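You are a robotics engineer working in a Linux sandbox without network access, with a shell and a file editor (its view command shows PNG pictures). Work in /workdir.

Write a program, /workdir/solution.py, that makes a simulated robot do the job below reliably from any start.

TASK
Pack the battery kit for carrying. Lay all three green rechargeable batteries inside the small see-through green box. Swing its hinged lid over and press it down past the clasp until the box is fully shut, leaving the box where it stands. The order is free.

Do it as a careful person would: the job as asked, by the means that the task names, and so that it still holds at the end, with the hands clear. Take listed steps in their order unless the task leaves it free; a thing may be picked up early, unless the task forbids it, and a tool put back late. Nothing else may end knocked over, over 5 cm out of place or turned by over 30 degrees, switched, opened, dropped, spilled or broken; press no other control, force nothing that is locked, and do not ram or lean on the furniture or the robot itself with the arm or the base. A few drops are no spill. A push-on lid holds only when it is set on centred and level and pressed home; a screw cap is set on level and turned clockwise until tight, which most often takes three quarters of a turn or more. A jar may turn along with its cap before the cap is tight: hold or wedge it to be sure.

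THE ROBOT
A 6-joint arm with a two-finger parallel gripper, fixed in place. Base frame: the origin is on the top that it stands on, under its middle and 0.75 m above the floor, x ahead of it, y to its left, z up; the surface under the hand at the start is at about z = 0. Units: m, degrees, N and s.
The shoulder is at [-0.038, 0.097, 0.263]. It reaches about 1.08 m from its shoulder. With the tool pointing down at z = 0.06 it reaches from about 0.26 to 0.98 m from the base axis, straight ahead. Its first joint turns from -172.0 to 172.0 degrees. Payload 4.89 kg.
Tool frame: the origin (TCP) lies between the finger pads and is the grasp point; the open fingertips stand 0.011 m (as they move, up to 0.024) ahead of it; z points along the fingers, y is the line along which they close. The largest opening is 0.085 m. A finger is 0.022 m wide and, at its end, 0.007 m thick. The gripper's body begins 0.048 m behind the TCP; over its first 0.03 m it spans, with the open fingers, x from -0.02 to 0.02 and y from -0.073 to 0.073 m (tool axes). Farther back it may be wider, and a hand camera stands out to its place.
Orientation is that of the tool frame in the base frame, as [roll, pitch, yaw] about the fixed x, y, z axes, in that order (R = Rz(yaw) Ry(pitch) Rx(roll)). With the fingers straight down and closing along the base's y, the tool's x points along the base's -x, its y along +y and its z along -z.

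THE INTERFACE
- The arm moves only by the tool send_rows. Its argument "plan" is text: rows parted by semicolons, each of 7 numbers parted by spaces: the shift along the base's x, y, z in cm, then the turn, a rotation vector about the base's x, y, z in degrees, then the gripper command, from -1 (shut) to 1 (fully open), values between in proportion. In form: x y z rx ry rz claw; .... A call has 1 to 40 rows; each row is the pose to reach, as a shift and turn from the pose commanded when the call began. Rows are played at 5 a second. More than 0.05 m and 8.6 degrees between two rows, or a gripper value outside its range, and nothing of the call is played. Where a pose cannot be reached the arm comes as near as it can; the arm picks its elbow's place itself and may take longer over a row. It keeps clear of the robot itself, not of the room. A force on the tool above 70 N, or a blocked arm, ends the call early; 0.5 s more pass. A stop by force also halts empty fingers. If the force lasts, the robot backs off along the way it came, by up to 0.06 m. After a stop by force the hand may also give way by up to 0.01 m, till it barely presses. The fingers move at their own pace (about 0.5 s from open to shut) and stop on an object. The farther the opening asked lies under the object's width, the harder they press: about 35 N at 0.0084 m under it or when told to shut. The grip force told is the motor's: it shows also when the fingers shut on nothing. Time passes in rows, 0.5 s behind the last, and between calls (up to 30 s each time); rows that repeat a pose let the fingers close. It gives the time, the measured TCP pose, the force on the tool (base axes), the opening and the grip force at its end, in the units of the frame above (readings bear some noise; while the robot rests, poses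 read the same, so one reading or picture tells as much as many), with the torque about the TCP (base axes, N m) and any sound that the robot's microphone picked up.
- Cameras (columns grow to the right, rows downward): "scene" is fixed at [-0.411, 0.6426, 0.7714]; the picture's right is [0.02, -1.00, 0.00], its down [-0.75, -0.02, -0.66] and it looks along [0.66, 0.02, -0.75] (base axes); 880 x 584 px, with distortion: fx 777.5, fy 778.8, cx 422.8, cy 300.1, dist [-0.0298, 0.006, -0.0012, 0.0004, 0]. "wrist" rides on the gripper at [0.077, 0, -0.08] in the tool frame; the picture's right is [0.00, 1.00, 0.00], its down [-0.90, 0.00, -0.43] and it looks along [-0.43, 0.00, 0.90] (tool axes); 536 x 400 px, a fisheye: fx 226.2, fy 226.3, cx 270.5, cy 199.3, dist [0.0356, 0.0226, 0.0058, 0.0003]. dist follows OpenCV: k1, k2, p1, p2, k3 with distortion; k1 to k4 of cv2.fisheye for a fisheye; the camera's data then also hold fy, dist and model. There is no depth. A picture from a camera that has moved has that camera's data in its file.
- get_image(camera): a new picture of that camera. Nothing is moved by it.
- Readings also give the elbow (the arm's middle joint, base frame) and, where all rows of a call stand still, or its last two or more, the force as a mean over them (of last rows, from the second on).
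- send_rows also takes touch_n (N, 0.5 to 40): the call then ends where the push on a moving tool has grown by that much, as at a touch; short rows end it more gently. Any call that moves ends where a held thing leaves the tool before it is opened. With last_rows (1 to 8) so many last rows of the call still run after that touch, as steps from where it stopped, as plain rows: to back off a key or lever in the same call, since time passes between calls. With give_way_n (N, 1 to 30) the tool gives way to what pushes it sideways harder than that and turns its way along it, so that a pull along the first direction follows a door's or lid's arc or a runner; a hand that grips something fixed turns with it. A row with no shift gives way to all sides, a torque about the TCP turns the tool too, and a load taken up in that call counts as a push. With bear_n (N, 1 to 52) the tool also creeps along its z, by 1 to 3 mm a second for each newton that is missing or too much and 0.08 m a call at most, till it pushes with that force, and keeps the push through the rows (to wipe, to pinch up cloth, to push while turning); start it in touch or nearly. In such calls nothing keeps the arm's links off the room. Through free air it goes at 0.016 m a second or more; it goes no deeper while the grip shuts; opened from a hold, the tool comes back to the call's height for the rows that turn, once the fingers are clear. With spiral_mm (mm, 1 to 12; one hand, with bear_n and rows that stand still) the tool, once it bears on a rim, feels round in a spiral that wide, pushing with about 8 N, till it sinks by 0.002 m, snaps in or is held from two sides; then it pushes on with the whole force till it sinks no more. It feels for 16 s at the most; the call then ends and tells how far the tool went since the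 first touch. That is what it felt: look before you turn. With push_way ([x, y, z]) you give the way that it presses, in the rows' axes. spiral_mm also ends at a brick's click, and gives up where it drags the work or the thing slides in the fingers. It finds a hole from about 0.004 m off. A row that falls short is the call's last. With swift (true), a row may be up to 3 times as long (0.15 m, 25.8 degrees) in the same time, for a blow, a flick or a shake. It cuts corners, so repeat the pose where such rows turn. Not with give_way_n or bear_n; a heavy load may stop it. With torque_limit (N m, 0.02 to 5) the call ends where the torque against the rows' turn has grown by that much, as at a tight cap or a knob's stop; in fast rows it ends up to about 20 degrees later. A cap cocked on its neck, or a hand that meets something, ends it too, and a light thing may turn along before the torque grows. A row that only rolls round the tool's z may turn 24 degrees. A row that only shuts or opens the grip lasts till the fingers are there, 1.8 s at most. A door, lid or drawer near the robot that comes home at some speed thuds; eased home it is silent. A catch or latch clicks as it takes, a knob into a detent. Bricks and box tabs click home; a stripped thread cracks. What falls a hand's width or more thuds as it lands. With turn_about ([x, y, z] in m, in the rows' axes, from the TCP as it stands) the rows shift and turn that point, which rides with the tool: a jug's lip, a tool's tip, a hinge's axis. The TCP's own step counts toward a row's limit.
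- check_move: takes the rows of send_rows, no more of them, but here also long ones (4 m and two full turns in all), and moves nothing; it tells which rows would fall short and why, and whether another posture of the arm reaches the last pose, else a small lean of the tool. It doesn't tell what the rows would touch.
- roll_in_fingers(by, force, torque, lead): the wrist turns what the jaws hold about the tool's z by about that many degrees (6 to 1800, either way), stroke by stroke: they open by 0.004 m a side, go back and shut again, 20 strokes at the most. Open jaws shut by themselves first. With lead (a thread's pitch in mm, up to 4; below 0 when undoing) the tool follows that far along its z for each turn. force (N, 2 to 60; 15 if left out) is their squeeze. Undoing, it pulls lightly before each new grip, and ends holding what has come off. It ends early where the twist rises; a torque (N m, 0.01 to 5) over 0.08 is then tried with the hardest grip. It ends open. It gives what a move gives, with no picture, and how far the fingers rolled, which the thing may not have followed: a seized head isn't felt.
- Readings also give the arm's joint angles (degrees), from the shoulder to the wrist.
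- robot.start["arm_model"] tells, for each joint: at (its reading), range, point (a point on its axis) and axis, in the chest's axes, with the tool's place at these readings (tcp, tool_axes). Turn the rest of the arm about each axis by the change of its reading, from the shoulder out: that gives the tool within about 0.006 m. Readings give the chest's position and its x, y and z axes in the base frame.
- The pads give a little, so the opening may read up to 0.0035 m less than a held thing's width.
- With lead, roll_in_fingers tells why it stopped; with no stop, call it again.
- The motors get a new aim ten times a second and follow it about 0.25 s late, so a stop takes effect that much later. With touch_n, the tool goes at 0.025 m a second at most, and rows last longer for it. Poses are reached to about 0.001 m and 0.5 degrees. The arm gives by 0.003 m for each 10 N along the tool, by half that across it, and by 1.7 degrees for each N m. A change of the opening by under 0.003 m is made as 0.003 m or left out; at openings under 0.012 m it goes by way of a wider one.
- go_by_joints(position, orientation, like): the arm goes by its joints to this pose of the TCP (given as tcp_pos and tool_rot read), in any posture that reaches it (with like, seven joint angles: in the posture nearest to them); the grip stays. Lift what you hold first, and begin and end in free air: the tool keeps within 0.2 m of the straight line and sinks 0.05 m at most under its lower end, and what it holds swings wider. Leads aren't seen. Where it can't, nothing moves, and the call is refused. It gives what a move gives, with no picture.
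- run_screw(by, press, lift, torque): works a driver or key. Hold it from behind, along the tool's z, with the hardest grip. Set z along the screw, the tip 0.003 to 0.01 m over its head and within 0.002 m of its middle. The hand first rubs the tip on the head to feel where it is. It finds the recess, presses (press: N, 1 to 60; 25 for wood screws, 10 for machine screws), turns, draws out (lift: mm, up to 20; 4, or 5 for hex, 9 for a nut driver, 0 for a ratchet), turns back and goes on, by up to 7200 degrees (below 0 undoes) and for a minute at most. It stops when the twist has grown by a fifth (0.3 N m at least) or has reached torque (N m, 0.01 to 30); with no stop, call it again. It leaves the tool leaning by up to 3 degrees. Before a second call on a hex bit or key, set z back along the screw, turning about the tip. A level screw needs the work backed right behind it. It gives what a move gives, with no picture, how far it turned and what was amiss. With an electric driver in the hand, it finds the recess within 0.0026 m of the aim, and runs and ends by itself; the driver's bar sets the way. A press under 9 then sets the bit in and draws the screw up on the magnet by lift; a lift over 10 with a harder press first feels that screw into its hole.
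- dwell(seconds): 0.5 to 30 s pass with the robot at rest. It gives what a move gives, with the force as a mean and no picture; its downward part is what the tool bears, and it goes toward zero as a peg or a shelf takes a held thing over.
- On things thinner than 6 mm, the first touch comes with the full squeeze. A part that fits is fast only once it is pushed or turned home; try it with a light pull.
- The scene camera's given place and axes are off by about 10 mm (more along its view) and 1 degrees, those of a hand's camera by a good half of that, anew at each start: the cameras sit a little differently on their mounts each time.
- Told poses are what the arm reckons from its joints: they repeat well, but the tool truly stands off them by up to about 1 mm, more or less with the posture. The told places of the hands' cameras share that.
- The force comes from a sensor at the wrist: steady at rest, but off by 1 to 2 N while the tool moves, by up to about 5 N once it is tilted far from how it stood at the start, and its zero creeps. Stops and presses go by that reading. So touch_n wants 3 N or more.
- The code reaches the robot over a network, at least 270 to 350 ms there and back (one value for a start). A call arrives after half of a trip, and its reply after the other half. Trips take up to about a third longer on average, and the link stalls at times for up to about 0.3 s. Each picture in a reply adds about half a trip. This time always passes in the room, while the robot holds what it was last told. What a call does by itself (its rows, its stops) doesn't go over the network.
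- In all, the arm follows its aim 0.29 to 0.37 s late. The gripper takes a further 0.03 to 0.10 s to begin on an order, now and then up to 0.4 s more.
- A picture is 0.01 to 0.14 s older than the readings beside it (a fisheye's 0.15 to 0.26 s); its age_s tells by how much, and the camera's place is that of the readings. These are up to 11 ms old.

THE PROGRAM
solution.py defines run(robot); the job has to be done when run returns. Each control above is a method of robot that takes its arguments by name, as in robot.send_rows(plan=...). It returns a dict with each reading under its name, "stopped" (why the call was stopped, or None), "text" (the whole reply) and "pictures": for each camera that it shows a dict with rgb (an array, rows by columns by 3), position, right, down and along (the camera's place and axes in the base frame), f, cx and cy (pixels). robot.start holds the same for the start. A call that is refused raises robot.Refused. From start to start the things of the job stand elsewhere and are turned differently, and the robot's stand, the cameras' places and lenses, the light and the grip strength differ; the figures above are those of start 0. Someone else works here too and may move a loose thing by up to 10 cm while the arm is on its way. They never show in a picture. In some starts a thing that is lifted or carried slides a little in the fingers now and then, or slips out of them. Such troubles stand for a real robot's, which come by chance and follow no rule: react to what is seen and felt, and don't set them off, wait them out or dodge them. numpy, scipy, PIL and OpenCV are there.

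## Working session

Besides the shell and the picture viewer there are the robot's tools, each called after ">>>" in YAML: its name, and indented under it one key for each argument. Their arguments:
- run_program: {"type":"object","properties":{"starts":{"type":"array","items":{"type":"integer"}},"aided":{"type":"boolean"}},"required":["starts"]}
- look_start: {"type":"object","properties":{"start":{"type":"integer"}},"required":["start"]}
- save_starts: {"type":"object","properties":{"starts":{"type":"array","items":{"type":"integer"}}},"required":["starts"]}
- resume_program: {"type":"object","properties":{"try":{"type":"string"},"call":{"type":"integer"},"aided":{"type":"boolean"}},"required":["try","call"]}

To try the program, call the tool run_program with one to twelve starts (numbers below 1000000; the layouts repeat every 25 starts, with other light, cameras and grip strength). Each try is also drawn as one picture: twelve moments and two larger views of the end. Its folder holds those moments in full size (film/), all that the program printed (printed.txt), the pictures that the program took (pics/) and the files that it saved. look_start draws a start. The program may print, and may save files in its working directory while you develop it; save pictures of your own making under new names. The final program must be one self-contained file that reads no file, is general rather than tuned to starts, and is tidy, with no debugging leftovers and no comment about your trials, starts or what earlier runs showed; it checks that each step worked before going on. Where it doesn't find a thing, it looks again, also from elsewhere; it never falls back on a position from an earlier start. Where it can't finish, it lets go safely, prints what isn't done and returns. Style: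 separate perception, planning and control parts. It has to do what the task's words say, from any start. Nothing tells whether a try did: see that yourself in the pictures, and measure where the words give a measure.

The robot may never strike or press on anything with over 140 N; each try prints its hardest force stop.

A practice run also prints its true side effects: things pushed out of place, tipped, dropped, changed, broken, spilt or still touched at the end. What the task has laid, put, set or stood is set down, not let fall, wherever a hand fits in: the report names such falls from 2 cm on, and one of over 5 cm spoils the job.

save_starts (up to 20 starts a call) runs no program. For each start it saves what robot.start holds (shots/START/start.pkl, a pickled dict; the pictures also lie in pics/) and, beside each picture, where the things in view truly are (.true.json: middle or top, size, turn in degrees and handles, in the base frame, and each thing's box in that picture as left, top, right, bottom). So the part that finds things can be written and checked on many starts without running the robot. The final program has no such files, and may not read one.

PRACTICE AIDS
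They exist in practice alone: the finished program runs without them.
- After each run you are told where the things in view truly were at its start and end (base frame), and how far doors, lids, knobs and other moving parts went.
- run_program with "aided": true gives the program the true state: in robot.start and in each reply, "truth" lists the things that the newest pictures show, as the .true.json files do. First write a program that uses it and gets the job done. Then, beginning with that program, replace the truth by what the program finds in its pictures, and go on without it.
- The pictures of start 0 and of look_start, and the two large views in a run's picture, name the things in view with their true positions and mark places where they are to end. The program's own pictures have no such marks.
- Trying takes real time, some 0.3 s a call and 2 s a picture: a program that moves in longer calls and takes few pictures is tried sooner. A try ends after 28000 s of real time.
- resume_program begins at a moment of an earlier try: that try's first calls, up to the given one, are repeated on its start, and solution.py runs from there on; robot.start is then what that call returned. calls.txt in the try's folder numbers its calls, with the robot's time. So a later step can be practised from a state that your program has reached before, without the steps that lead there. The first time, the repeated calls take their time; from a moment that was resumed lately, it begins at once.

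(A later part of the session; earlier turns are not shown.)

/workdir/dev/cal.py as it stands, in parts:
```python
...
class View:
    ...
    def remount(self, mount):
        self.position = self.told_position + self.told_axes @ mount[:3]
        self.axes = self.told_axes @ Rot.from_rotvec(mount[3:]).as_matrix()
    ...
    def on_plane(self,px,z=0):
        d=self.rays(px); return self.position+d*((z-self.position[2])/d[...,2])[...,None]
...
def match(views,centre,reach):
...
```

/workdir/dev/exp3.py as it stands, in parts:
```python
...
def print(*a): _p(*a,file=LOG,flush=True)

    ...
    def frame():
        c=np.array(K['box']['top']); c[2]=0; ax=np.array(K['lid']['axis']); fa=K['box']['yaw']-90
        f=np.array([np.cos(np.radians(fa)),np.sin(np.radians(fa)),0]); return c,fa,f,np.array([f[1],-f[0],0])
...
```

```bash
cd /workdir; ls; ls dev runs; cat dev/explib.py; cat dev/exp3.py
```

```text
dev
out
pics
runs
shots
solution.py
start0
dev:
cal.py
camvar.py
chk.py
exp1.py
exp3.py
explib.py
lay.py
mont.py
near.py
prof.py
sheet.py

runs:
003_start0
004_start0
005_start0
006_start1
006_start3
006_start5
006_start7
007_start10
007_start11
007_start13
007_start14
007_start16
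007_start2
007_start20
007_start21
007_start22
007_start23
007_start6
007_start9
import numpy as np, pickle, time
from scipy.spatial.transform import Rotation as Rot

def down_R(xdir_deg):
    a=np.radians(xdir_deg); x=np.array([np.cos(a),np.sin(a),0]); z=np.array([0,0,-1.]); return np.c_[x,np.cross(z,x),z]

class Arm:
    def __init__(s,robot):
        s.r=robot; s.last=robot.start; s.grip=1.0; s.n=0; s.truth=robot.start.get('truth')
    @property
    def p(s): return np.array(s.last['tcp_pos'])
    @property
    def R(s): return Rot.from_euler('xyz',s.last['tool_rot'],degrees=True).as_matrix()
    def log(s,tag):
        L=s.last
        print(tag,'t',L['t'],L['tcp_pos'],L['tool_rot'],'F',L['contact_force'],'w',L['gripper_width'],L['finger_force'],'stop',L['stopped'],'pics',list(L.get('pictures',{})), 'j',L['joint angles'])
    def path(s,poses,tag='',**kw):
        p0,R0=s.p,s.R
        rows=[]
        for p,R,g in poses:
            rv=Rot.from_matrix(R@R0.T).as_rotvec(degrees=True)
            rows.append(' '.join(f'{v:.3f}' for v in [*((p-p0)*100),*rv,g]))
        s.last=s.r.send_rows(plan='; '.join(rows),**kw); s.grip=poses[-1][2]; s.log(tag)
        return s.last
    def go(s,p,R=None,grip=None,step=0.04,tag='',hold=1,**kw):
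        p=np.array(p,float); p0,R0=s.p,s.R
        R=R0 if R is None else R
        g=s.grip if grip is None else grip
        def j1(p):
            d=p[:2]-[0.06,0]; return np.degrees(np.arctan2(d[1],d[0])-np.arcsin(0.138/np.linalg.norm(d)))
        def yaw(R): return np.degrees(np.arctan2(-R[0,1],R[1,1]))
        j7=lambda p,R:(j1(p)-yaw(R)+180)%360-180
        dpsi=(j1(p)-j7(p,R))-(j1(p0)-j7(p0,R0))
        Rz=lambda a:Rot.from_euler('z',a,degrees=True).as_matrix()
        rv=Rot.from_matrix(Rz(-dpsi)@R@R0.T).as_rotvec()
        n=max(1,int(np.ceil(max(np.linalg.norm(p-p0)/step,np.hypot(dpsi,np.degrees(np.linalg.norm(rv)))/8))))
        poses=[(p0+(p-p0)*k/n,Rz(dpsi*k/n)@Rot.from_rotvec(rv*k/n).as_matrix()@R0,g) for k in range(1,n+1)]
        poses+=[poses[-1]]*hold
        while poses:
            r=s.path(poses[:36],tag,**kw); poses=poses[36:]
            if r['stopped']: break
        return r
    def snap(s,cam,tag):
        r=s.r.get_image(camera=cam)
        if 'truth' in r: s.truth=r['truth']
        pickle.dump(r,open(f'{s.n:02d}_{tag}_{cam}.pkl','wb')); s.n+=1
        return r
def things(T):
    T=T['things'] if isinstance(T,dict) else T
    return T

LOG=open('log.txt','w')
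_p=print
def print(*a): _p(*a,file=LOG,flush=True)

Z=np.array([0,0,1.])
def run(robot):
    a=Arm(robot); a.log=lambda tag: print(tag,a.last['t'],a.last['tcp_pos'],a.last['contact_force'],a.last['gripper_width'],a.last['finger_force'],(a.last['stopped'] or '')[:90],[l for l in a.last['text'].splitlines() if l.startswith(('heard','out of'))]) if tag or a.last['stopped'] else None
    K={}; K['bats']=[t for t in things(a.truth) if t['name']=='rechargeable battery']
    def absorb(T):
        for t in things(T):
            if t['name']=='green box' and 'top' in t: K['box']=t
            if t['name']=='green box lid': K['lid']=t
        K['seen']=[t for t in things(T) if t['name']=='rechargeable battery']
        if len(K['seen'])==3: K['bats']=K['seen']
    absorb(a.truth)
    def snap(cam,tag):
        r=robot.get_image(camera=cam); r['last']={k:v for k,v in a.last.items() if k not in('pictures','truth')}
        absorb(r['truth']); r['known']=dict(K)
        pickle.dump(r,open(f'{a.n:02d}_{tag}_{cam}.pkl','wb')); a.n+=1
    def frame():
        c=np.array(K['box']['top']); c[2]=0; ax=np.array(K['lid']['axis']); fa=K['box']['yaw']-90
        f=np.array([np.cos(np.radians(fa)),np.sin(np.radians(fa)),0]); return c,fa,f,np.array([f[1],-f[0],0])
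    def inbox():
        c,fa,f,u=frame()
        print('   BOX',c,fa,'lid',K['lid']['now'],[(round((b['centre']-c)@u*1000),round((b['centre']-c)@f*1000),b['centre'][2],round((b['yaw']-fa+90)%180-90)) for b in K['seen'] if np.linalg.norm(b['centre']-c)<0.06])
    def inhand():
        b=min(K['seen'],key=lambda b:np.linalg.norm(b['centre']-a.p),default=None)
        if b: print('   HAND',np.round(a.R.T@(b['centre']-a.p)*1000),b['yaw'],b['tilt'],b['foot_top_z'])
    c,fa,f,u=frame()
    a.go(c+Z*0.25,down_R(fa))
    for yaw,h,off in [(0,0.25,0),(-70,0.18,0.05),(-35,0.13,0),(0,0.12,0),(35,0.13,0),(70,0.18,0.05),(70,0.26,0.08)]:
        R=down_R(fa+yaw); a.go(c+Z*h+off*R[:,0],R); snap('wrist',f'cal{yaw}')
    snap('scene','cal'); inbox()
    n=0
    for attempt in range(6):
        c,fa,f,u=frame()
        loose=[b for b in K['bats'] if (abs((b['centre']-c)@u)>0.05 or abs((b['centre']-c)@f)>0.035) and np.hypot(*b['centre'][:2])<0.96 and b['centre'][2]>0 and not (abs((b['centre']-c)@u)<0.11 and -0.12<(b['centre']-c)@f<0)]
        if not loose: break
        b=loose[0]
        for h in (0.15,0.07,0.04):
            bc=np.array(b['centre']); bc[2]=0
            az=np.degrees(np.arctan2(bc[1],bc[0])); yaw=b['yaw']
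            if np.cos(np.radians(yaw-az))>0: yaw+=180
            R=down_R(yaw)
            a.go(bc+Z*h,R,grip=-0.3); snap('wrist',f'bat{int(h*100)}')
            nb=min(K['seen'] or [b],key=lambda t:np.linalg.norm(np.subtract(t['centre'],b['centre'])))
            if np.linalg.norm(np.subtract(nb['centre'],b['centre']))>0.003:
                print('MOVED at',h,b['centre'],nb['centre']); b=nb; K['bats']=[b]+K['bats'][1:] if len(K['seen'])<3 else K['seen']; break
        else:
            a.go(bc+Z*0.026,R,step=0.01,touch_n=5); snap('wrist','pre')
            a.go(a.p,R,grip=-1,tag='close',hold=2); snap('wrist','held0'); inhand()
            K['bats']=[t for t in K['bats'] if np.linalg.norm(np.subtract(t['centre'],b['centre']))>0.02]
            a.go(bc+Z*0.14,R,tag='lift'); snap('wrist','held'); inhand()
            Rb=down_R(fa); slot=(0.018,-0.015,-0.019)[min(n,2)]
            if a.last['gripper_width']>0.01: a.go(c+u*slot+Z*0.14,Rb,tag='carry'); snap('wrist','carried'); inhand(); inbox()
            c,fa,f,u=frame(); Rb=down_R(fa)
            if a.last['gripper_width']>0.01: a.go(c+u*slot+Z*0.06,Rb,tag='lower'); snap('wrist','abovebox'); inhand()
            if a.last['gripper_width']>0.01:
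                if n==1:
                    a.go(c+u*slot+Z*0.0295,Rb,step=0.005,touch_n=4,tag='in'); slot=0.010
                    a.go(c+u*slot+Z*0.0295,Rb,step=0.002,tag='shove')
                a.go(c+u*slot+Z*0.024,Rb,tag='set',step=0.005,touch_n=3)
                a.go(a.p,Rb,grip=-0.58,tag='open',hold=2); snap('wrist','released'); inbox()
                a.go(a.p+Z*0.03,Rb,step=0.006); a.go(c+Z*0.11,Rb,grip=1); snap('wrist','after'); inbox(); n+=1
            else:
                print('LOST'); robot.dwell(seconds=2); snap('wrist','lost'); print([t['centre'] for t in K['seen']])
        a.go(a.p*[1,1,0]+Z*0.16); 
        if attempt<5: snap('scene','next')
    c,fa,f,u=frame(); Rb=down_R(fa)
    a.go(c+Z*0.14,Rb); snap('wrist','full'); inbox(); c,fa,f,u=frame(); Rb=down_R(fa)
    a.go(c-f*0.095+Z*0.14,Rb,grip=-1); a.go(c-f*0.095+Z*0.10,Rb)
    P=c-f*0.036+Z*0.022
    def at(deg): 
        t=np.radians(deg); return P+0.066*(f*np.cos(t)+Z*np.sin(t))+0.007*(-f*np.sin(t)+Z*np.cos(t))-f*0.011+Z*0.024
    for lo,hi in ((95,60),(60,30),(30,15)):
        a.path([(at(d),Rb,-1) for d in np.arange(lo,hi-1,-2.5)] if lo<90 else [(c-f*v+Z*0.10,Rb,-1) for v in np.arange(0.09,0.06,-0.005)]+[(at(d),Rb,-1) for d in np.arange(lo,hi-1,-2.5)],tag='arc'); snap('wrist','arc'); inbox()
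    a.go(a.p-Z*0.025,step=0.002,touch_n=15,tag='press')
    a.go(c+Z*0.12,Rb,grip=-1); a.go(a.p,grip=1); snap('wrist','end'); inbox()
```

```bash
cd /workdir; cat dev/cal.py; cat dev/sheet.py; cat shots/0/pics/000_scene.true.json | head -80
```

```text
import pickle,numpy as np,glob,cv2,time,itertools,sys
from scipy.spatial.transform import Rotation as Rot
from scipy.optimize import least_squares

class View:
    def __init__(self, picture, mount=np.zeros(6)):
        self.rgb = np.asarray(picture["rgb"])
        self.focal = np.array([picture["f"], picture.get("fy", picture["f"])], float)
        self.centre = np.array([picture["cx"], picture["cy"]], float)
        self.dist = np.asarray(picture.get("dist", np.zeros(5)), float)
        self.fisheye = picture.get("model") == "fisheye"
        self.told_position = np.asarray(picture["position"], float)
        self.told_axes = Rot.from_matrix(np.column_stack([picture[k] for k in ("right", "down", "along")])).as_matrix()
        self.remount(mount)
    def remount(self, mount):
        self.position = self.told_position + self.told_axes @ mount[:3]
        self.axes = self.told_axes @ Rot.from_rotvec(mount[3:]).as_matrix()
    def _bend(self, a):
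        k=self.dist; s=a*a
        if self.fisheye: return a*(1+s*(k[0]+s*(k[1]+s*(k[2]+s*k[3]))))
        t=np.tan(np.minimum(a,1.0)); s=t*t
        return t*(1+s*(k[0]+s*(k[1]+s*k[4])))
    def project(self, pts):
        q=(pts-self.position)@self.axes
        r=np.hypot(q[...,0],q[...,1])+1e-12
        return q[...,:2]*(self._bend(np.arctan2(r,q[...,2]))/r)[...,None]*self.focal+self.centre
    def rays(self, px):
        d=(px-self.centre)/self.focal; r=np.linalg.norm(d,axis=-1)+1e-12
        A=np.linspace(0,1.5 if self.fisheye else 1.0,600); a=np.interp(r,self._bend(A),A)
        return np.concatenate([d*(np.sin(a)/r)[...,None],np.cos(a)[...,None]],-1)@self.axes.T
    def on_plane(self,px,z=0):
        d=self.rays(px); return self.position+d*((z-self.position[2])/d[...,2])[...,None]
    def sample(self,img,pts):
        px=self.project(pts).astype(np.float32)
        return cv2.remap(img,px[...,0],px[...,1],cv2.INTER_LINEAR,borderValue=0)

def usable(v):
    h,w=v.rgb.shape[:2]; X,Y=np.meshgrid(np.arange(w),np.arange(h))
    m=(np.hypot(X-v.centre[0],Y-v.centre[1])<235)&(Y<v.centre[1]+25+np.maximum(0,np.abs(X-v.centre[0])-130)*0.5)
    return m.astype(np.float32)

def grain(v,grid):
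    g=np.log(v.rgb.astype(np.float32).mean(2)+8)
    o=v.sample(g,grid); m=v.sample(usable(v),grid)>0.99
    b=cv2.GaussianBlur(o,(0,0),1.0)-cv2.GaussianBlur(o,(0,0),3.5)
    b/=np.sqrt(cv2.GaussianBlur(b*b,(0,0),4))+0.004
    return b,cv2.erode(m.astype(np.uint8),np.ones((9,9)))>0

def match(views,centre,reach):
    S=0.001;N=200;H=16
    ax=np.arange(-N,N)*S
    grid=np.stack([*np.meshgrid(centre[0]+ax,centre[1]+ax),np.zeros((2*N,2*N))],-1)
    G=[grain(v,grid) for v in views]; out=[]
    for i,j in itertools.combinations(range(len(views)),2):
        both=cv2.erode((G[i][1]&G[j][1]).astype(np.uint8),np.ones((2*H,2*H)))
        M=H+reach; A=[];B=[];W=[]
        for y in range(M,2*N-M,H):
            for x in range(M,2*N-M,H):
                if not both[y,x]: continue
                c=cv2.matchTemplate(G[j][0][y-M:y+M+1,x-M:x+M+1],G[i][0][y-H:y+H+1,x-H:x+H+1],cv2.TM_CCOEFF_NORMED)
                _,best,_,(px,py)=cv2.minMaxLoc(c)
                if best<0.4 or min(px,py)==0 or max(px,py)==2*reach: continue
                p=c[py-1:py+2,px-1:px+2]
                g=np.array([p[1,2]-p[1,0],p[2,1]-p[0,1]])/2
                xy=(p[0,0]+p[2,2]-p[0,2]-p[2,0])/4
                Hs=-np.array([[p[1,2]+p[1,0]-2*best,xy],[xy,p[2,1]+p[0,1]-2*best]])
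                e,V=np.linalg.eigh(Hs)
                if e[0]<=0.005: continue
                d=(np.array([px,py])-reach+np.linalg.solve(Hs,g))*S
                A.append(grid[y,x]);B.append(grid[y,x]+[*d,0]);W.append((V*(e/0.2)).T*best)
        if A: out.append((views[i],views[j],views[i].project(np.array(A)),views[j].project(np.array(B)),np.array(W)))
    return out

def calibrate(views,centre,verbose=False):
    mount=np.zeros(6)
    for reach,scale in ((16,1.0),(4,0.4),(2,0.3)):
        for v in views: v.remount(mount)
        pairs=match(views,centre,reach)
        def res(m):
            for v in views: v.remount(m)
            r=[np.einsum('nij,nj->ni',W,(a.on_plane(pa)-b.on_plane(pb))[:,:2]).ravel()*1000 for a,b,pa,pb,W in pairs]
            return np.concatenate(r+[m/np.array([.006]*3+[.01]*3)*0.3])
        sol=least_squares(res,mount,loss='cauchy',f_scale=scale,x_scale=0.01); mount=sol.x
        r=res(mount)[:-6].reshape(-1,2); n=np.linalg.norm(r,axis=1)
        if verbose: print(len(n),(n<0.5).sum(),np.round(mount[:3]*1000,2),np.round(np.degrees(mount[3:]),2))
    return mount,(n<0.5).sum(),len(n)
if __name__=='__main__':
    F=sorted(glob.glob('runs/005_start0/0*wrist.pkl'))
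    V=[View(pickle.load(open(f,'rb'))['pictures']['wrist']) for f in F]
    for idx in (range(10),(0,2,6),(0,1,7),(1,7,8),(2,6,8),(0,8),(2,8),(0,2),(0,2,4),(0,1,7,8)):
        t=time.time(); print(list(idx)); calibrate([V[i] for i in idx],[0.114,0.75],True); print(round(time.time()-t,2))
import sys,pickle,glob,numpy as np,cv2,os
out=sys.argv[1]; cols=int(sys.argv[2]); ims=[]
for f in sys.argv[3:]:
    r=pickle.load(open(f,'rb')); p=list(r['pictures'].values())[0]
    im=p['rgb'][:,:,::-1].copy(); cv2.putText(im,os.path.basename(f)[:-4],(5,15),0,0.5,(0,255,255),1); ims.append(im)
while len(ims)%cols: ims.append(np.zeros_like(ims[0]))
cv2.imwrite(out,np.vstack([np.hstack(ims[i:i+cols]) for i in range(0,len(ims),cols)]))
{"time_s": 0.0, "things": [{"name": "rechargeable battery", "centre": [0.28, 0.678, 0.007], "size": [0.05, 0.014, 0.014], "yaw": -91.0, "tilt": 0, "foot_top_z": [0.0, 0.014], "box": [391, 279, 430, 290]}, {"name": "green box", "top": [0.114, 0.75, 0.002], "size": [0.095, 0.064], "yaw": 90.0}, {"name": "rechargeable battery", "centre": [0.226, 0.591, 0.007], "size": [0.05, 0.014, 0.014], "yaw": 77.0, "tilt": 0, "foot_top_z": [0.0, 0.014], "box": [458, 309, 499, 326]}, {"name": "rechargeable battery", "centre": [-0.019, 0.899, 0.007], "size": [0.05, 0.014, 0.014], "yaw": 23.0, "tilt": 0, "foot_top_z": [0.0, 0.014], "box": [184, 468, 205, 514]}, {"name": "green box lid", "centre": [0.056, 0.75, 0.055], "handles": [[0.045, 0.75, 0.089]], "moves": "turns", "axis": [0.0, -1.0, 0.0], "pivot": [0.078, 0.75, 0.022], "now": 115.0, "shut_open": [0.0, 115.0], "box": [283, 392, 386, 416]}, {"name": "artificial plant", "centre": [0.283, 0.284, 0.031], "size": [0.114, 0.075, 0.114], "yaw": -129.0, "tilt": 88, "foot_top_z": [-0.023, 0.084], "box": [665, 237, 760, 319]}, {"name":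 "plush puppy", "centre": [0.44, 0.281, 0.018], "corners": [[0.488, 0.316, 0.027], [0.364, 0.312, 0.011], [0.362, 0.26, 0.01], [0.484, 0.239, 0.026]], "top_z": 0.044, "box": [636, 164, 747, 248]}, {"name": "tub lid", "centre": [0.559, 0.405, 0.105], "size": [0.233, 0.233, 0.011], "yaw": -90.0, "tilt": 0, "foot_top_z": [0.099, 0.11], "box": [523, 50, 692, 151]}, {"name": "plush flower", "centre": [0.292, 0.151, 0.018], "corners": [[0.35, 0.145, 0.019], [0.301, 0.206, 0.019], [0.244, 0.132, 0.018], [0.296, 0.098, 0.015]], "top_z": 0.036, "box": [769, 240, 861, 308]}, {"name": "striped plush pig", "centre": [0.384, 0.149, 0.026], "corners": [[0.409, 0.182, 0.026], [0.379, 0.204, 0.017], [0.36, 0.112, 0.027], [0.39, 0.1, 0.035]], "top_z": 0.053, "box": [753, 199, 843, 244]}, {"name": "storage tub", "centre": [0.559, 0.405, 0.052], "size": [0.217, 0.217, 0.104], "yaw": -90.0, "tilt": 0, "foot_top_z": [0.0, 0.104], "box": [535, 138, 675, 192]}, {"name": "light button", "centre": [0.454, 0.168, 0.014], "moves": "slides", "axis": [0.69, -0.72, 0.0], "now": -0.0, "shut_open": [0.0, 0.003], "box": [767, 191, 776, 199]}, {"name": "drive stick", "centre": [0.412, 0.096, 0.037], "moves": "turns", "axis": [0.69, -0.72, 0.0], "pivot": [0.412, 0.096, 0.021], "now": -0.0, "shut_open": [0.0, 25.0], "box": [831, 198, 842, 210]}, {"name": "remote control", "centre": [0.441, 0.129, 0.012], "size": [0.12, 0.032, 0.023], "yaw": -136.0, "tilt": 0, "foot_top_z": [0.0, 0.023], "box": [757, 174, 843, 218]}]}
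```

View /workdir/start0/pics/000_scene.png

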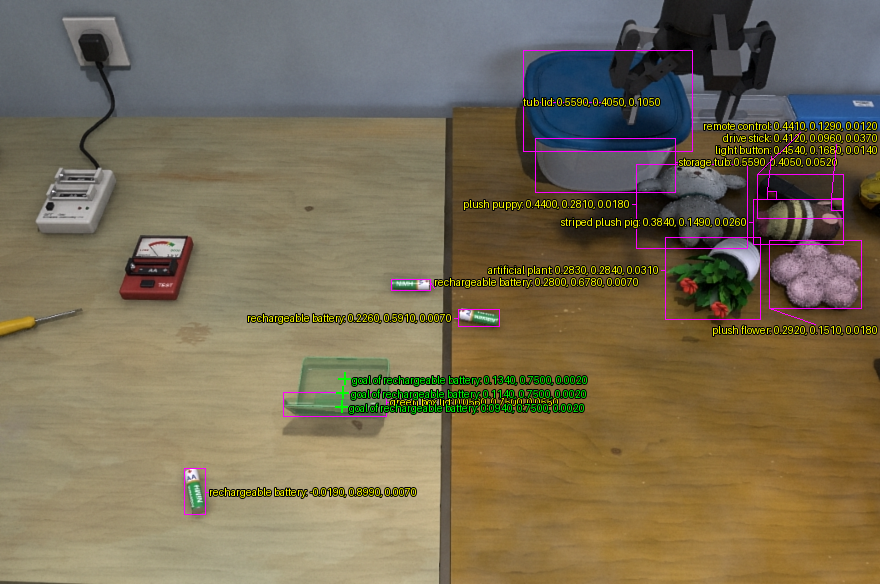

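```bash
cd /workdir; ls runs/007_start2 | head -80; python dev/sheet.py out/a.png 3 runs/007_start2/0[0-6]*wrist.pkl runs/007_start2/0[89]*wrist.pkl; cat dev/lay.py; ls out
```

```text
00_cal0_wrist.pkl
01_cal-70_wrist.pkl
02_cal-35_wrist.pkl
03_cal0_wrist.pkl
04_cal35_wrist.pkl
05_cal70_wrist.pkl
06_cal70_wrist.pkl
07_cal_scene.pkl
08_bat15_wrist.pkl
09_bat7_wrist.pkl
10_bat4_wrist.pkl
11_pre_wrist.pkl
12_held0_wrist.pkl
13_held_wrist.pkl
14_carried_wrist.pkl
15_abovebox_wrist.pkl
16_released_wrist.pkl
17_after_wrist.pkl
18_next_scene.pkl
19_bat15_wrist.pkl
20_bat7_wrist.pkl
21_bat4_wrist.pkl
22_pre_wrist.pkl
23_held0_wrist.pkl
24_held_wrist.pkl
25_carried_wrist.pkl
26_abovebox_wrist.pkl
27_released_wrist.pkl
28_after_wrist.pkl
29_next_scene.pkl
30_full_wrist.pkl
31_arc_wrist.pkl
32_arc_wrist.pkl
33_arc_wrist.pkl
34_end_wrist.pkl
calls.txt
film
film.png
log.txt
pics
printed.txt
solution.py
import pickle,json,numpy as np
names=set()
for s in range(25):
    T=json.load(open(f'shots/{s}/pics/000_scene.true.json'))['things']
    names|={t['name'] for t in T}
    box=[t for t in T if t['name']=='green box' and 'top' in t][0]
    lid=[t for t in T if t['name']=='green box lid'][0]
    c=np.array(box['top'][:2]); p=np.array(lid['pivot'][:2]); f=(c-p)/np.linalg.norm(c-p); u=np.array([f[1],-f[0]])
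    out=f"{s:2d} box {c} r={np.linalg.norm(c):.2f} az={np.degrees(np.arctan2(c[1],c[0])):.0f} front={np.degrees(np.arctan2(f[1],f[0])):.0f} lid={lid['now']} |"
    for t in T:
        if t['name']=='rechargeable battery':
            b=np.array(t['centre'][:2]); out+=f" r={np.linalg.norm(b):.2f} ({(b-c)@u:.3f},{(b-c)@f:.3f},z{t['centre'][2]})"
    print(out)
print(names)
a.png
b.png
m0.png
m1.png
m2.png
m3.png
m4.png
```

View /workdir/out/a.png

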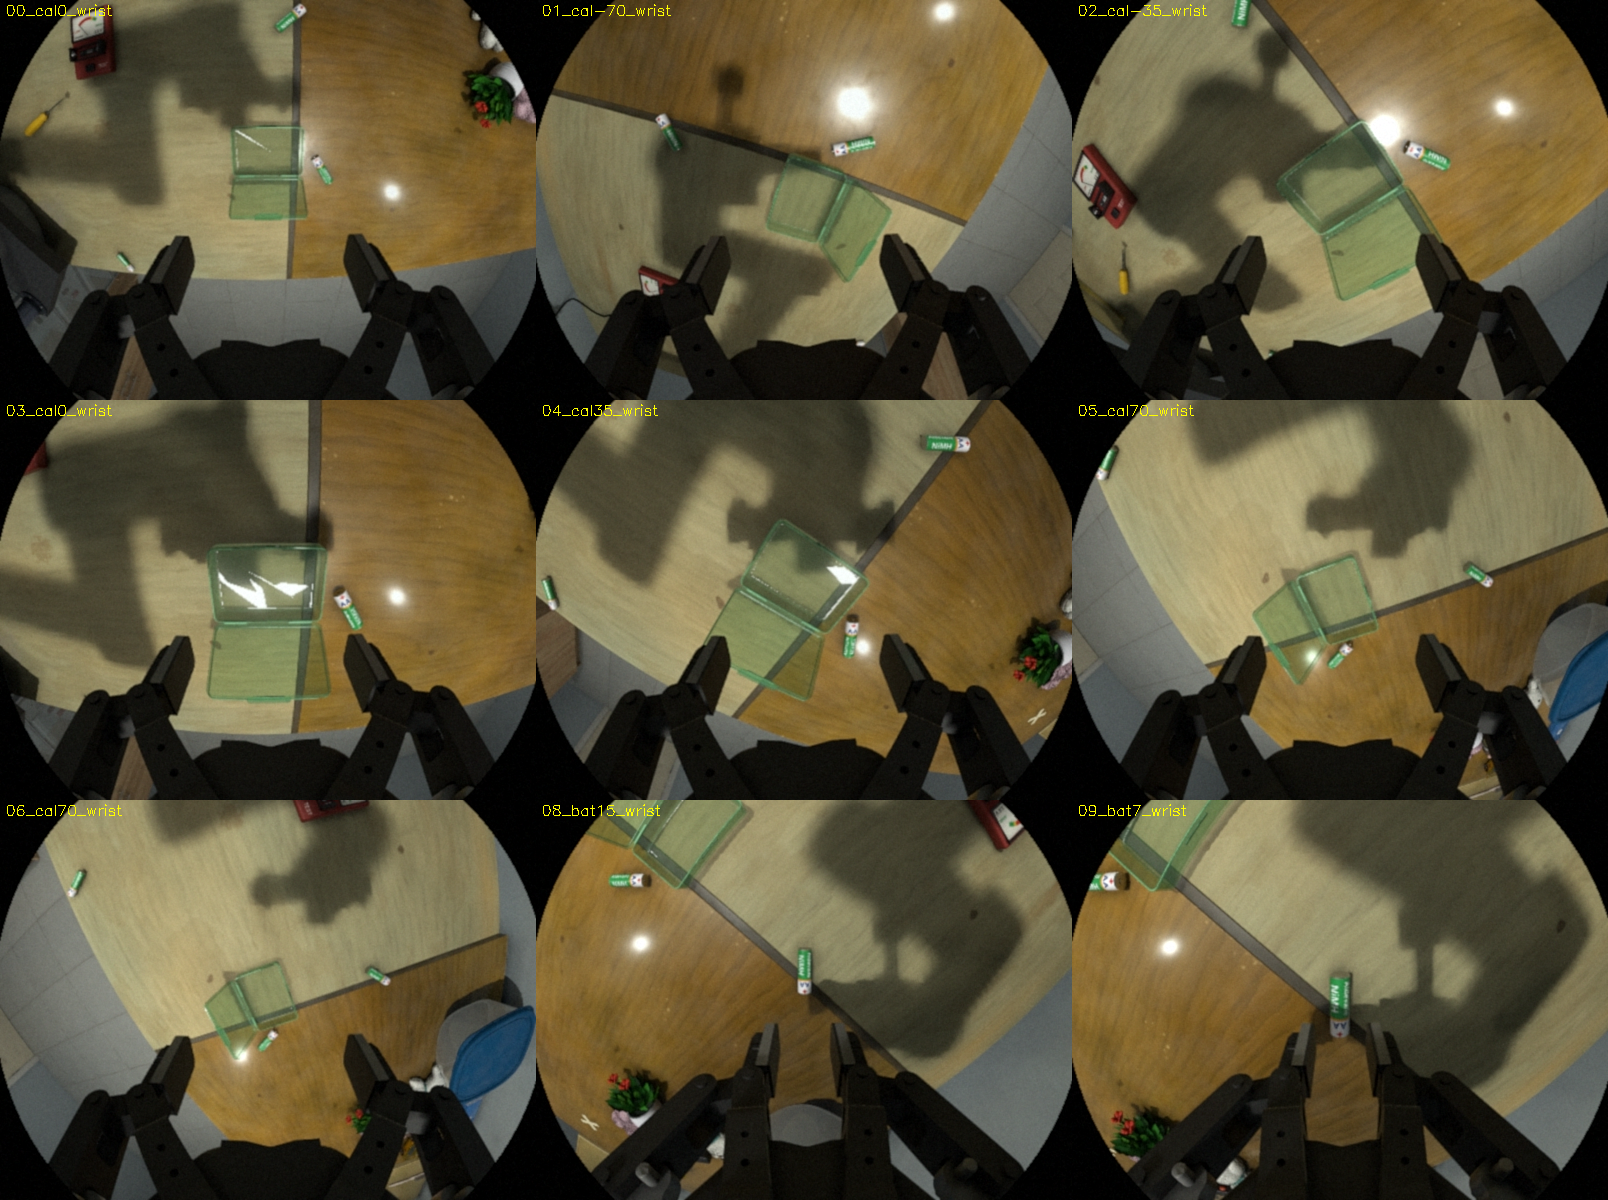

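```bash
cd /workdir; python dev/lay.py; python dev/sheet.py out/b.png 3 runs/007_start2/1[0-7]*wrist.pkl runs/007_start2/30*wrist.pkl runs/007_start2/2[5]*wrist.pkl  runs/007_start2/3[34]*wrist.pkl
```

```text
 0 box [0.114 0.75 ] r=0.76 az=81 front=0 lid=115.0 | r=0.73 (0.072,0.166,z0.007) r=0.63 (0.159,0.112,z0.007) r=0.90 (-0.149,-0.133,z0.007)
 1 box [ 0.499 -0.35 ] r=0.61 az=-35 front=44 lid=115.0 | r=0.77 (0.168,-0.206,z0.007) r=0.57 (-0.178,0.272,z0.007) r=0.33 (-0.273,-0.054,z0.007)
 2 box [ 0.586 -0.373] r=0.69 az=-32 front=45 lid=115.0 | r=0.77 (0.083,-0.031,z0.007) r=0.79 (0.030,0.189,z0.007) r=0.37 (-0.314,-0.232,z0.007)
 3 box [0.667 0.1  ] r=0.67 az=9 front=-90 lid=115.0 | r=0.54 (0.134,0.154,z0.007) r=0.60 (0.065,0.155,z0.007) r=0.85 (-0.177,0.162,z0.007)
 4 box [0.721 0.15 ] r=0.74 az=12 front=90 lid=115.0 | r=0.81 (0.087,-0.055,z0.007) r=0.86 (0.126,0.010,z0.007) r=0.69 (-0.031,-0.090,z0.007)
 5 box [ 0.504 -0.345] r=0.61 az=-34 front=44 lid=115.0 | r=0.63 (0.030,-0.207,z0.007) r=0.56 (-0.144,0.201,z0.007) r=0.55 (-0.049,-0.128,z0.007)
 6 box [0.727 0.15 ] r=0.74 az=12 front=90 lid=115.0 | r=0.93 (0.197,-0.198,z0.007) r=0.95 (0.185,0.118,z0.007) r=0.71 (-0.016,-0.173,z0.007)
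 7 box [ 0.489 -0.359] r=0.61 az=-36 front=45 lid=115.0 | r=0.78 (0.163,0.062,z0.007) r=0.53 (-0.250,0.311,z0.007) r=0.33 (-0.272,-0.109,z0.007)
 8 box [0.6   0.103] r=0.61 az=10 front=90 lid=115.0 | r=0.80 (0.199,-0.037,z0.007) r=0.48 (-0.137,0.030,z0.007) r=0.64 (0.038,-0.067,z0.007)
 9 box [ 0.556 -0.344] r=0.65 az=-32 front=46 lid=115.0 | r=0.95 (0.303,-0.040,z0.007) r=0.73 (-0.130,0.391,z0.007) r=0.59 (-0.110,0.120,z0.007)
10 box [ 0.559 -0.289] r=0.63 az=-27 front=45 lid=115.0 | r=0.92 (0.313,-0.097,z0.007) r=0.69 (0.037,0.069,z0.007) r=0.56 (-0.083,0.016,z0.007)
11 box [0.489 0.43 ] r=0.65 az=41 front=-45 lid=115.0 | r=0.57 (0.153,0.248,z0.007) r=0.87 (-0.193,0.176,z0.007) r=0.97 (-0.319,0.023,z0.007)
12 box [ 0.438 -0.411] r=0.60 az=-43 front=44 lid=115.0 | r=0.69 (0.094,-0.022,z0.007) r=0.81 (0.187,0.163,z0.007) r=0.35 (-0.251,-0.039,z0.007)
13 box [0.758 0.15 ] r=0.77 az=11 front=90 lid=115.0 | r=0.94 (0.145,0.094,z0.007) r=0.77 (-0.036,0.115,z0.007) r=0.45 (-0.311,-0.134,z0.007)
14 box [ 0.584 -0.264] r=0.64 az=-24 front=46 lid=115.0 | r=0.87 (0.134,0.239,z0.007) r=0.76 (0.049,0.175,z0.007) r=0.56 (-0.193,0.169,z0.007)
15 box [ 0.6   -0.031] r=0.60 az=-3 front=90 lid=115.0 | r=0.98 (0.383,0.090,z0.007) r=0.45 (-0.151,0.093,z0.007) r=0.34 (-0.261,0.062,z0.007)
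16 box [ 0.407 -0.441] r=0.60 az=-47 front=46 lid=115.0 | r=0.78 (0.172,-0.056,z0.007) r=0.50 (-0.130,0.204,z0.007) r=0.43 (-0.182,0.143,z0.007)
17 box [ 0.207 -0.6  ] r=0.63 az=-71 front=0 lid=115.0 | r=0.79 (0.187,-0.131,z0.007) r=0.76 (-0.016,0.277,z0.007) r=0.36 (-0.261,-0.092,z0.007)
18 box [ 0.574 -0.362] r=0.68 az=-32 front=45 lid=115.0 | r=0.70 (-0.008,0.105,z0.007) r=0.68 (-0.187,0.330,z0.007) r=0.40 (-0.276,-0.056,z0.007)
19 box [ 0.445 -0.403] r=0.60 az=-42 front=46 lid=115.0 | r=0.88 (0.267,0.123,z0.007) r=0.59 (-0.124,0.328,z0.007) r=0.55 (-0.069,0.139,z0.007)
20 box [ 0.584 -0.372] r=0.69 az=-32 front=45 lid=115.0 | r=0.93 (0.230,0.046,z0.007) r=0.70 (-0.202,0.360,z0.007) r=0.39 (-0.288,-0.136,z0.007)
21 box [0.779 0.15 ] r=0.79 az=11 front=90 lid=115.0 | r=0.79 (0.007,-0.163,z0.007) r=0.88 (0.044,0.165,z0.007) r=0.52 (-0.264,-0.086,z0.007)
22 box [ 0.445 -0.404] r=0.60 az=-42 front=44 lid=115.0 | r=0.93 (0.332,-0.075,z0.007) r=0.60 (-0.098,0.295,z0.007) r=0.48 (-0.126,0.059,z0.007)
23 box [0.15  0.609] r=0.63 az=76 front=0 lid=115.0 | r=0.37 (0.243,-0.101,z0.007) r=0.77 (0.060,0.384,z0.007) r=0.89 (-0.277,-0.121,z0.007)
24 box [ 0.564 -0.285] r=0.63 az=-27 front=44 lid=115.0 | r=0.83 (0.189,0.069,z0.007) r=0.70 (0.009,0.145,z0.007) r=0.39 (-0.205,-0.191,z0.007)
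{'artificial plant', 'charger switch', 'storage tub', 'tester spring', 'battery charger plug', 'tub lid', 'plush puppy', 'green box', 'battery tester', 'screwdriver', 'test button', 'battery charger', 'insulating tape', 'front charger spring', 'rechargeable battery', 'battery charger cord', 'plush flower', 'remote control', 'green box lid', 'light button', 'drive stick', 'back charger spring', 'striped plush pig'}
```

View /workdir/out/b.png

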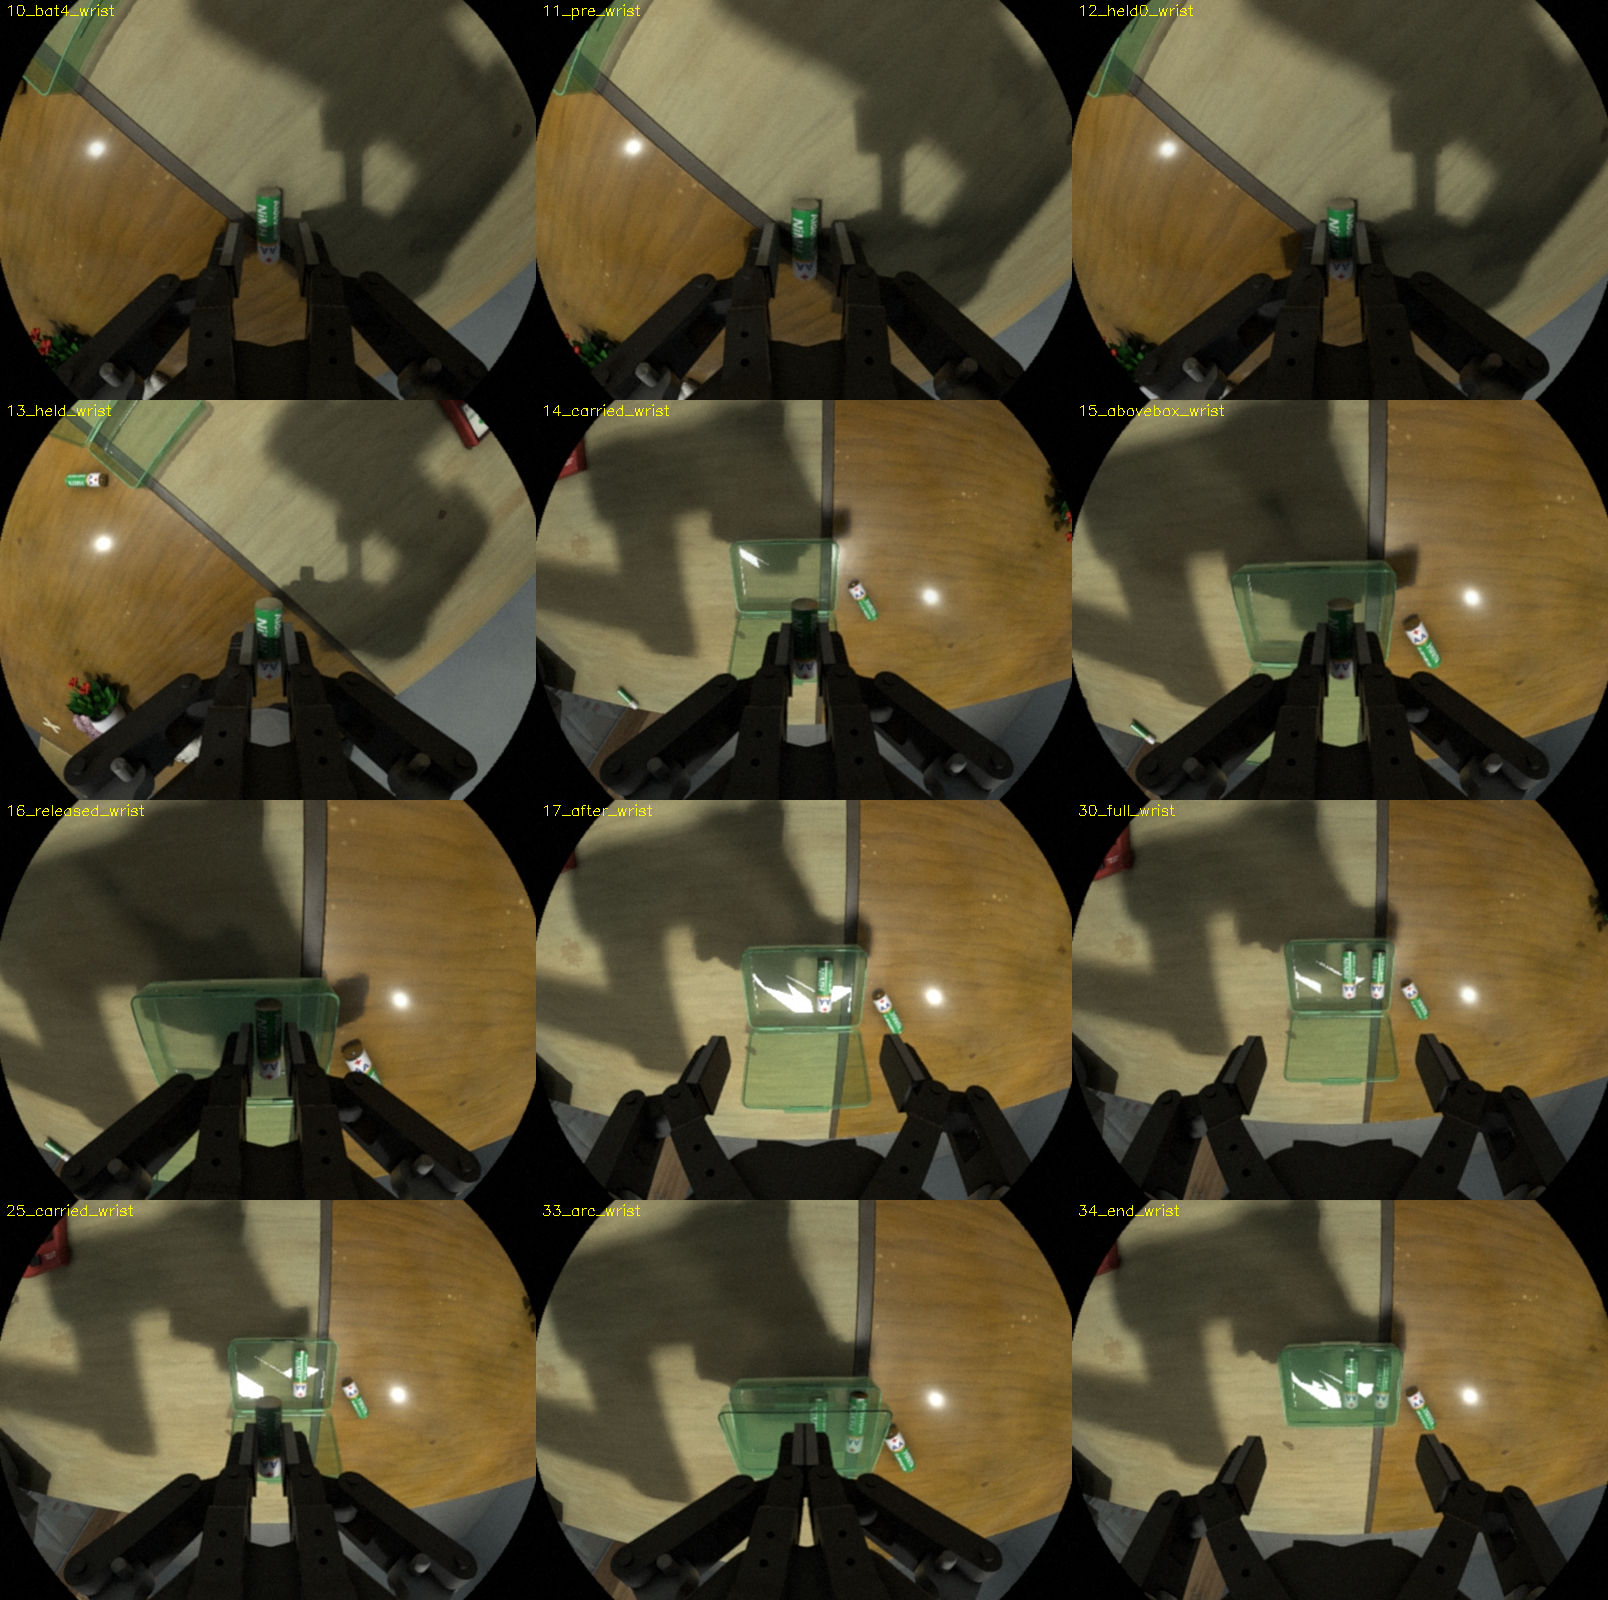

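```bash
cd /workdir; mkdir -p parts; cat > parts/p0_head.py <<'EOF'
"""Pack three rechargeable batteries into the green box and shut its lid.

The parts, in order: geometry and sizes, perception, planning, control, task.
Lengths are in metres and angles in radians; places are in the robot's base frame.
"""
import itertools
from dataclasses import dataclass, replace
from functools import cached_property

import cv2
import numpy as np
from scipy.optimize import least_squares, minimize
from scipy.spatial.transform import Rotation

MM = 0.001
DEG = np.pi / 180
UP = np.array([0.0, 0.0, 1.0])
EOF
cat > dev/cal2.py <<'EOF'
import pickle,numpy as np,glob,cv2,time,itertools,sys
from scipy.spatial.transform import Rotation as Rot
from scipy.optimize import least_squares
from cal import View, usable, grain, match
def calibrate(views,centre,verbose=False):
    mount=np.zeros(6)
    for reach,scale in ((18,1.0),(4,0.4),(2,0.3)):
        for v in views: v.remount(mount)
        pairs=match(views,centre,reach)
        h0=np.mean([v.position[2] for v in views])
        def res(m):
            for v in views: v.remount(m)
            k=h0/np.mean([v.position[2] for v in views])
            r=[np.einsum('nij,nj->ni',W,(a.on_plane(pa)-b.on_plane(pb))[:,:2]).ravel()*1000*k for a,b,pa,pb,W in pairs]
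            return np.concatenate(r+[m/np.array([.006]*3+[.01]*3)*0.1])
        sol=least_squares(res,mount,loss='cauchy',f_scale=scale,x_scale=0.01); mount=sol.x
        r=res(mount)[:-6].reshape(-1,2); n=np.linalg.norm(r,axis=1)
    return mount,(n<0.5).sum(),len(n)
if __name__=='__main__':
    M={}
    for run in sorted(glob.glob('runs/00[67]_*')):
        F=sorted(glob.glob(run+'/0[0-6]*wrist.pkl'))
        D=[pickle.load(open(f,'rb')) for f in F]
        V=[View(d['pictures']['wrist']) for d in D]; c=D[0]['known']['box']['top']
        m,n,N=calibrate(V,c); M[run]=m
        line=f'{run[5:]:12s} {n}/{N} {np.round(m[:3]*1000,1)} {np.round(np.degrees(m[3:]),2)}'
        # test: where a pixel near the fingers lands, seen from a low view
        px=np.array([[270,200.],[200,150],[340,150]]); v=V[3]; v.remount(m); ref=v.on_plane(px)
        for idx in ((0,1,3,6),(1,3,6),(0,1,3,5),(1,2,4,6)):
            m2,n,N=calibrate([V[i] for i in idx],c); v.remount(m2)
            line+=f' | {n}/{N} {np.abs(v.on_plane(px)-ref).max()*1000:.1f} dz{(m2-m)[2]*1000:.1f}'
        print(line,flush=True)
    pickle.dump(M,open('out/mounts.pkl','wb'))
EOF
cd /workdir; PYTHONPATH=dev python dev/cal2.py
```

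```text
Traceback (most recent call last):
  File "/workdir/dev/cal2.py", line 1, in <module>
    import pickle,numpy as np,glob,cv2,time,itertools,sys
ModuleNotFoundError: No module named 'cv2'
```

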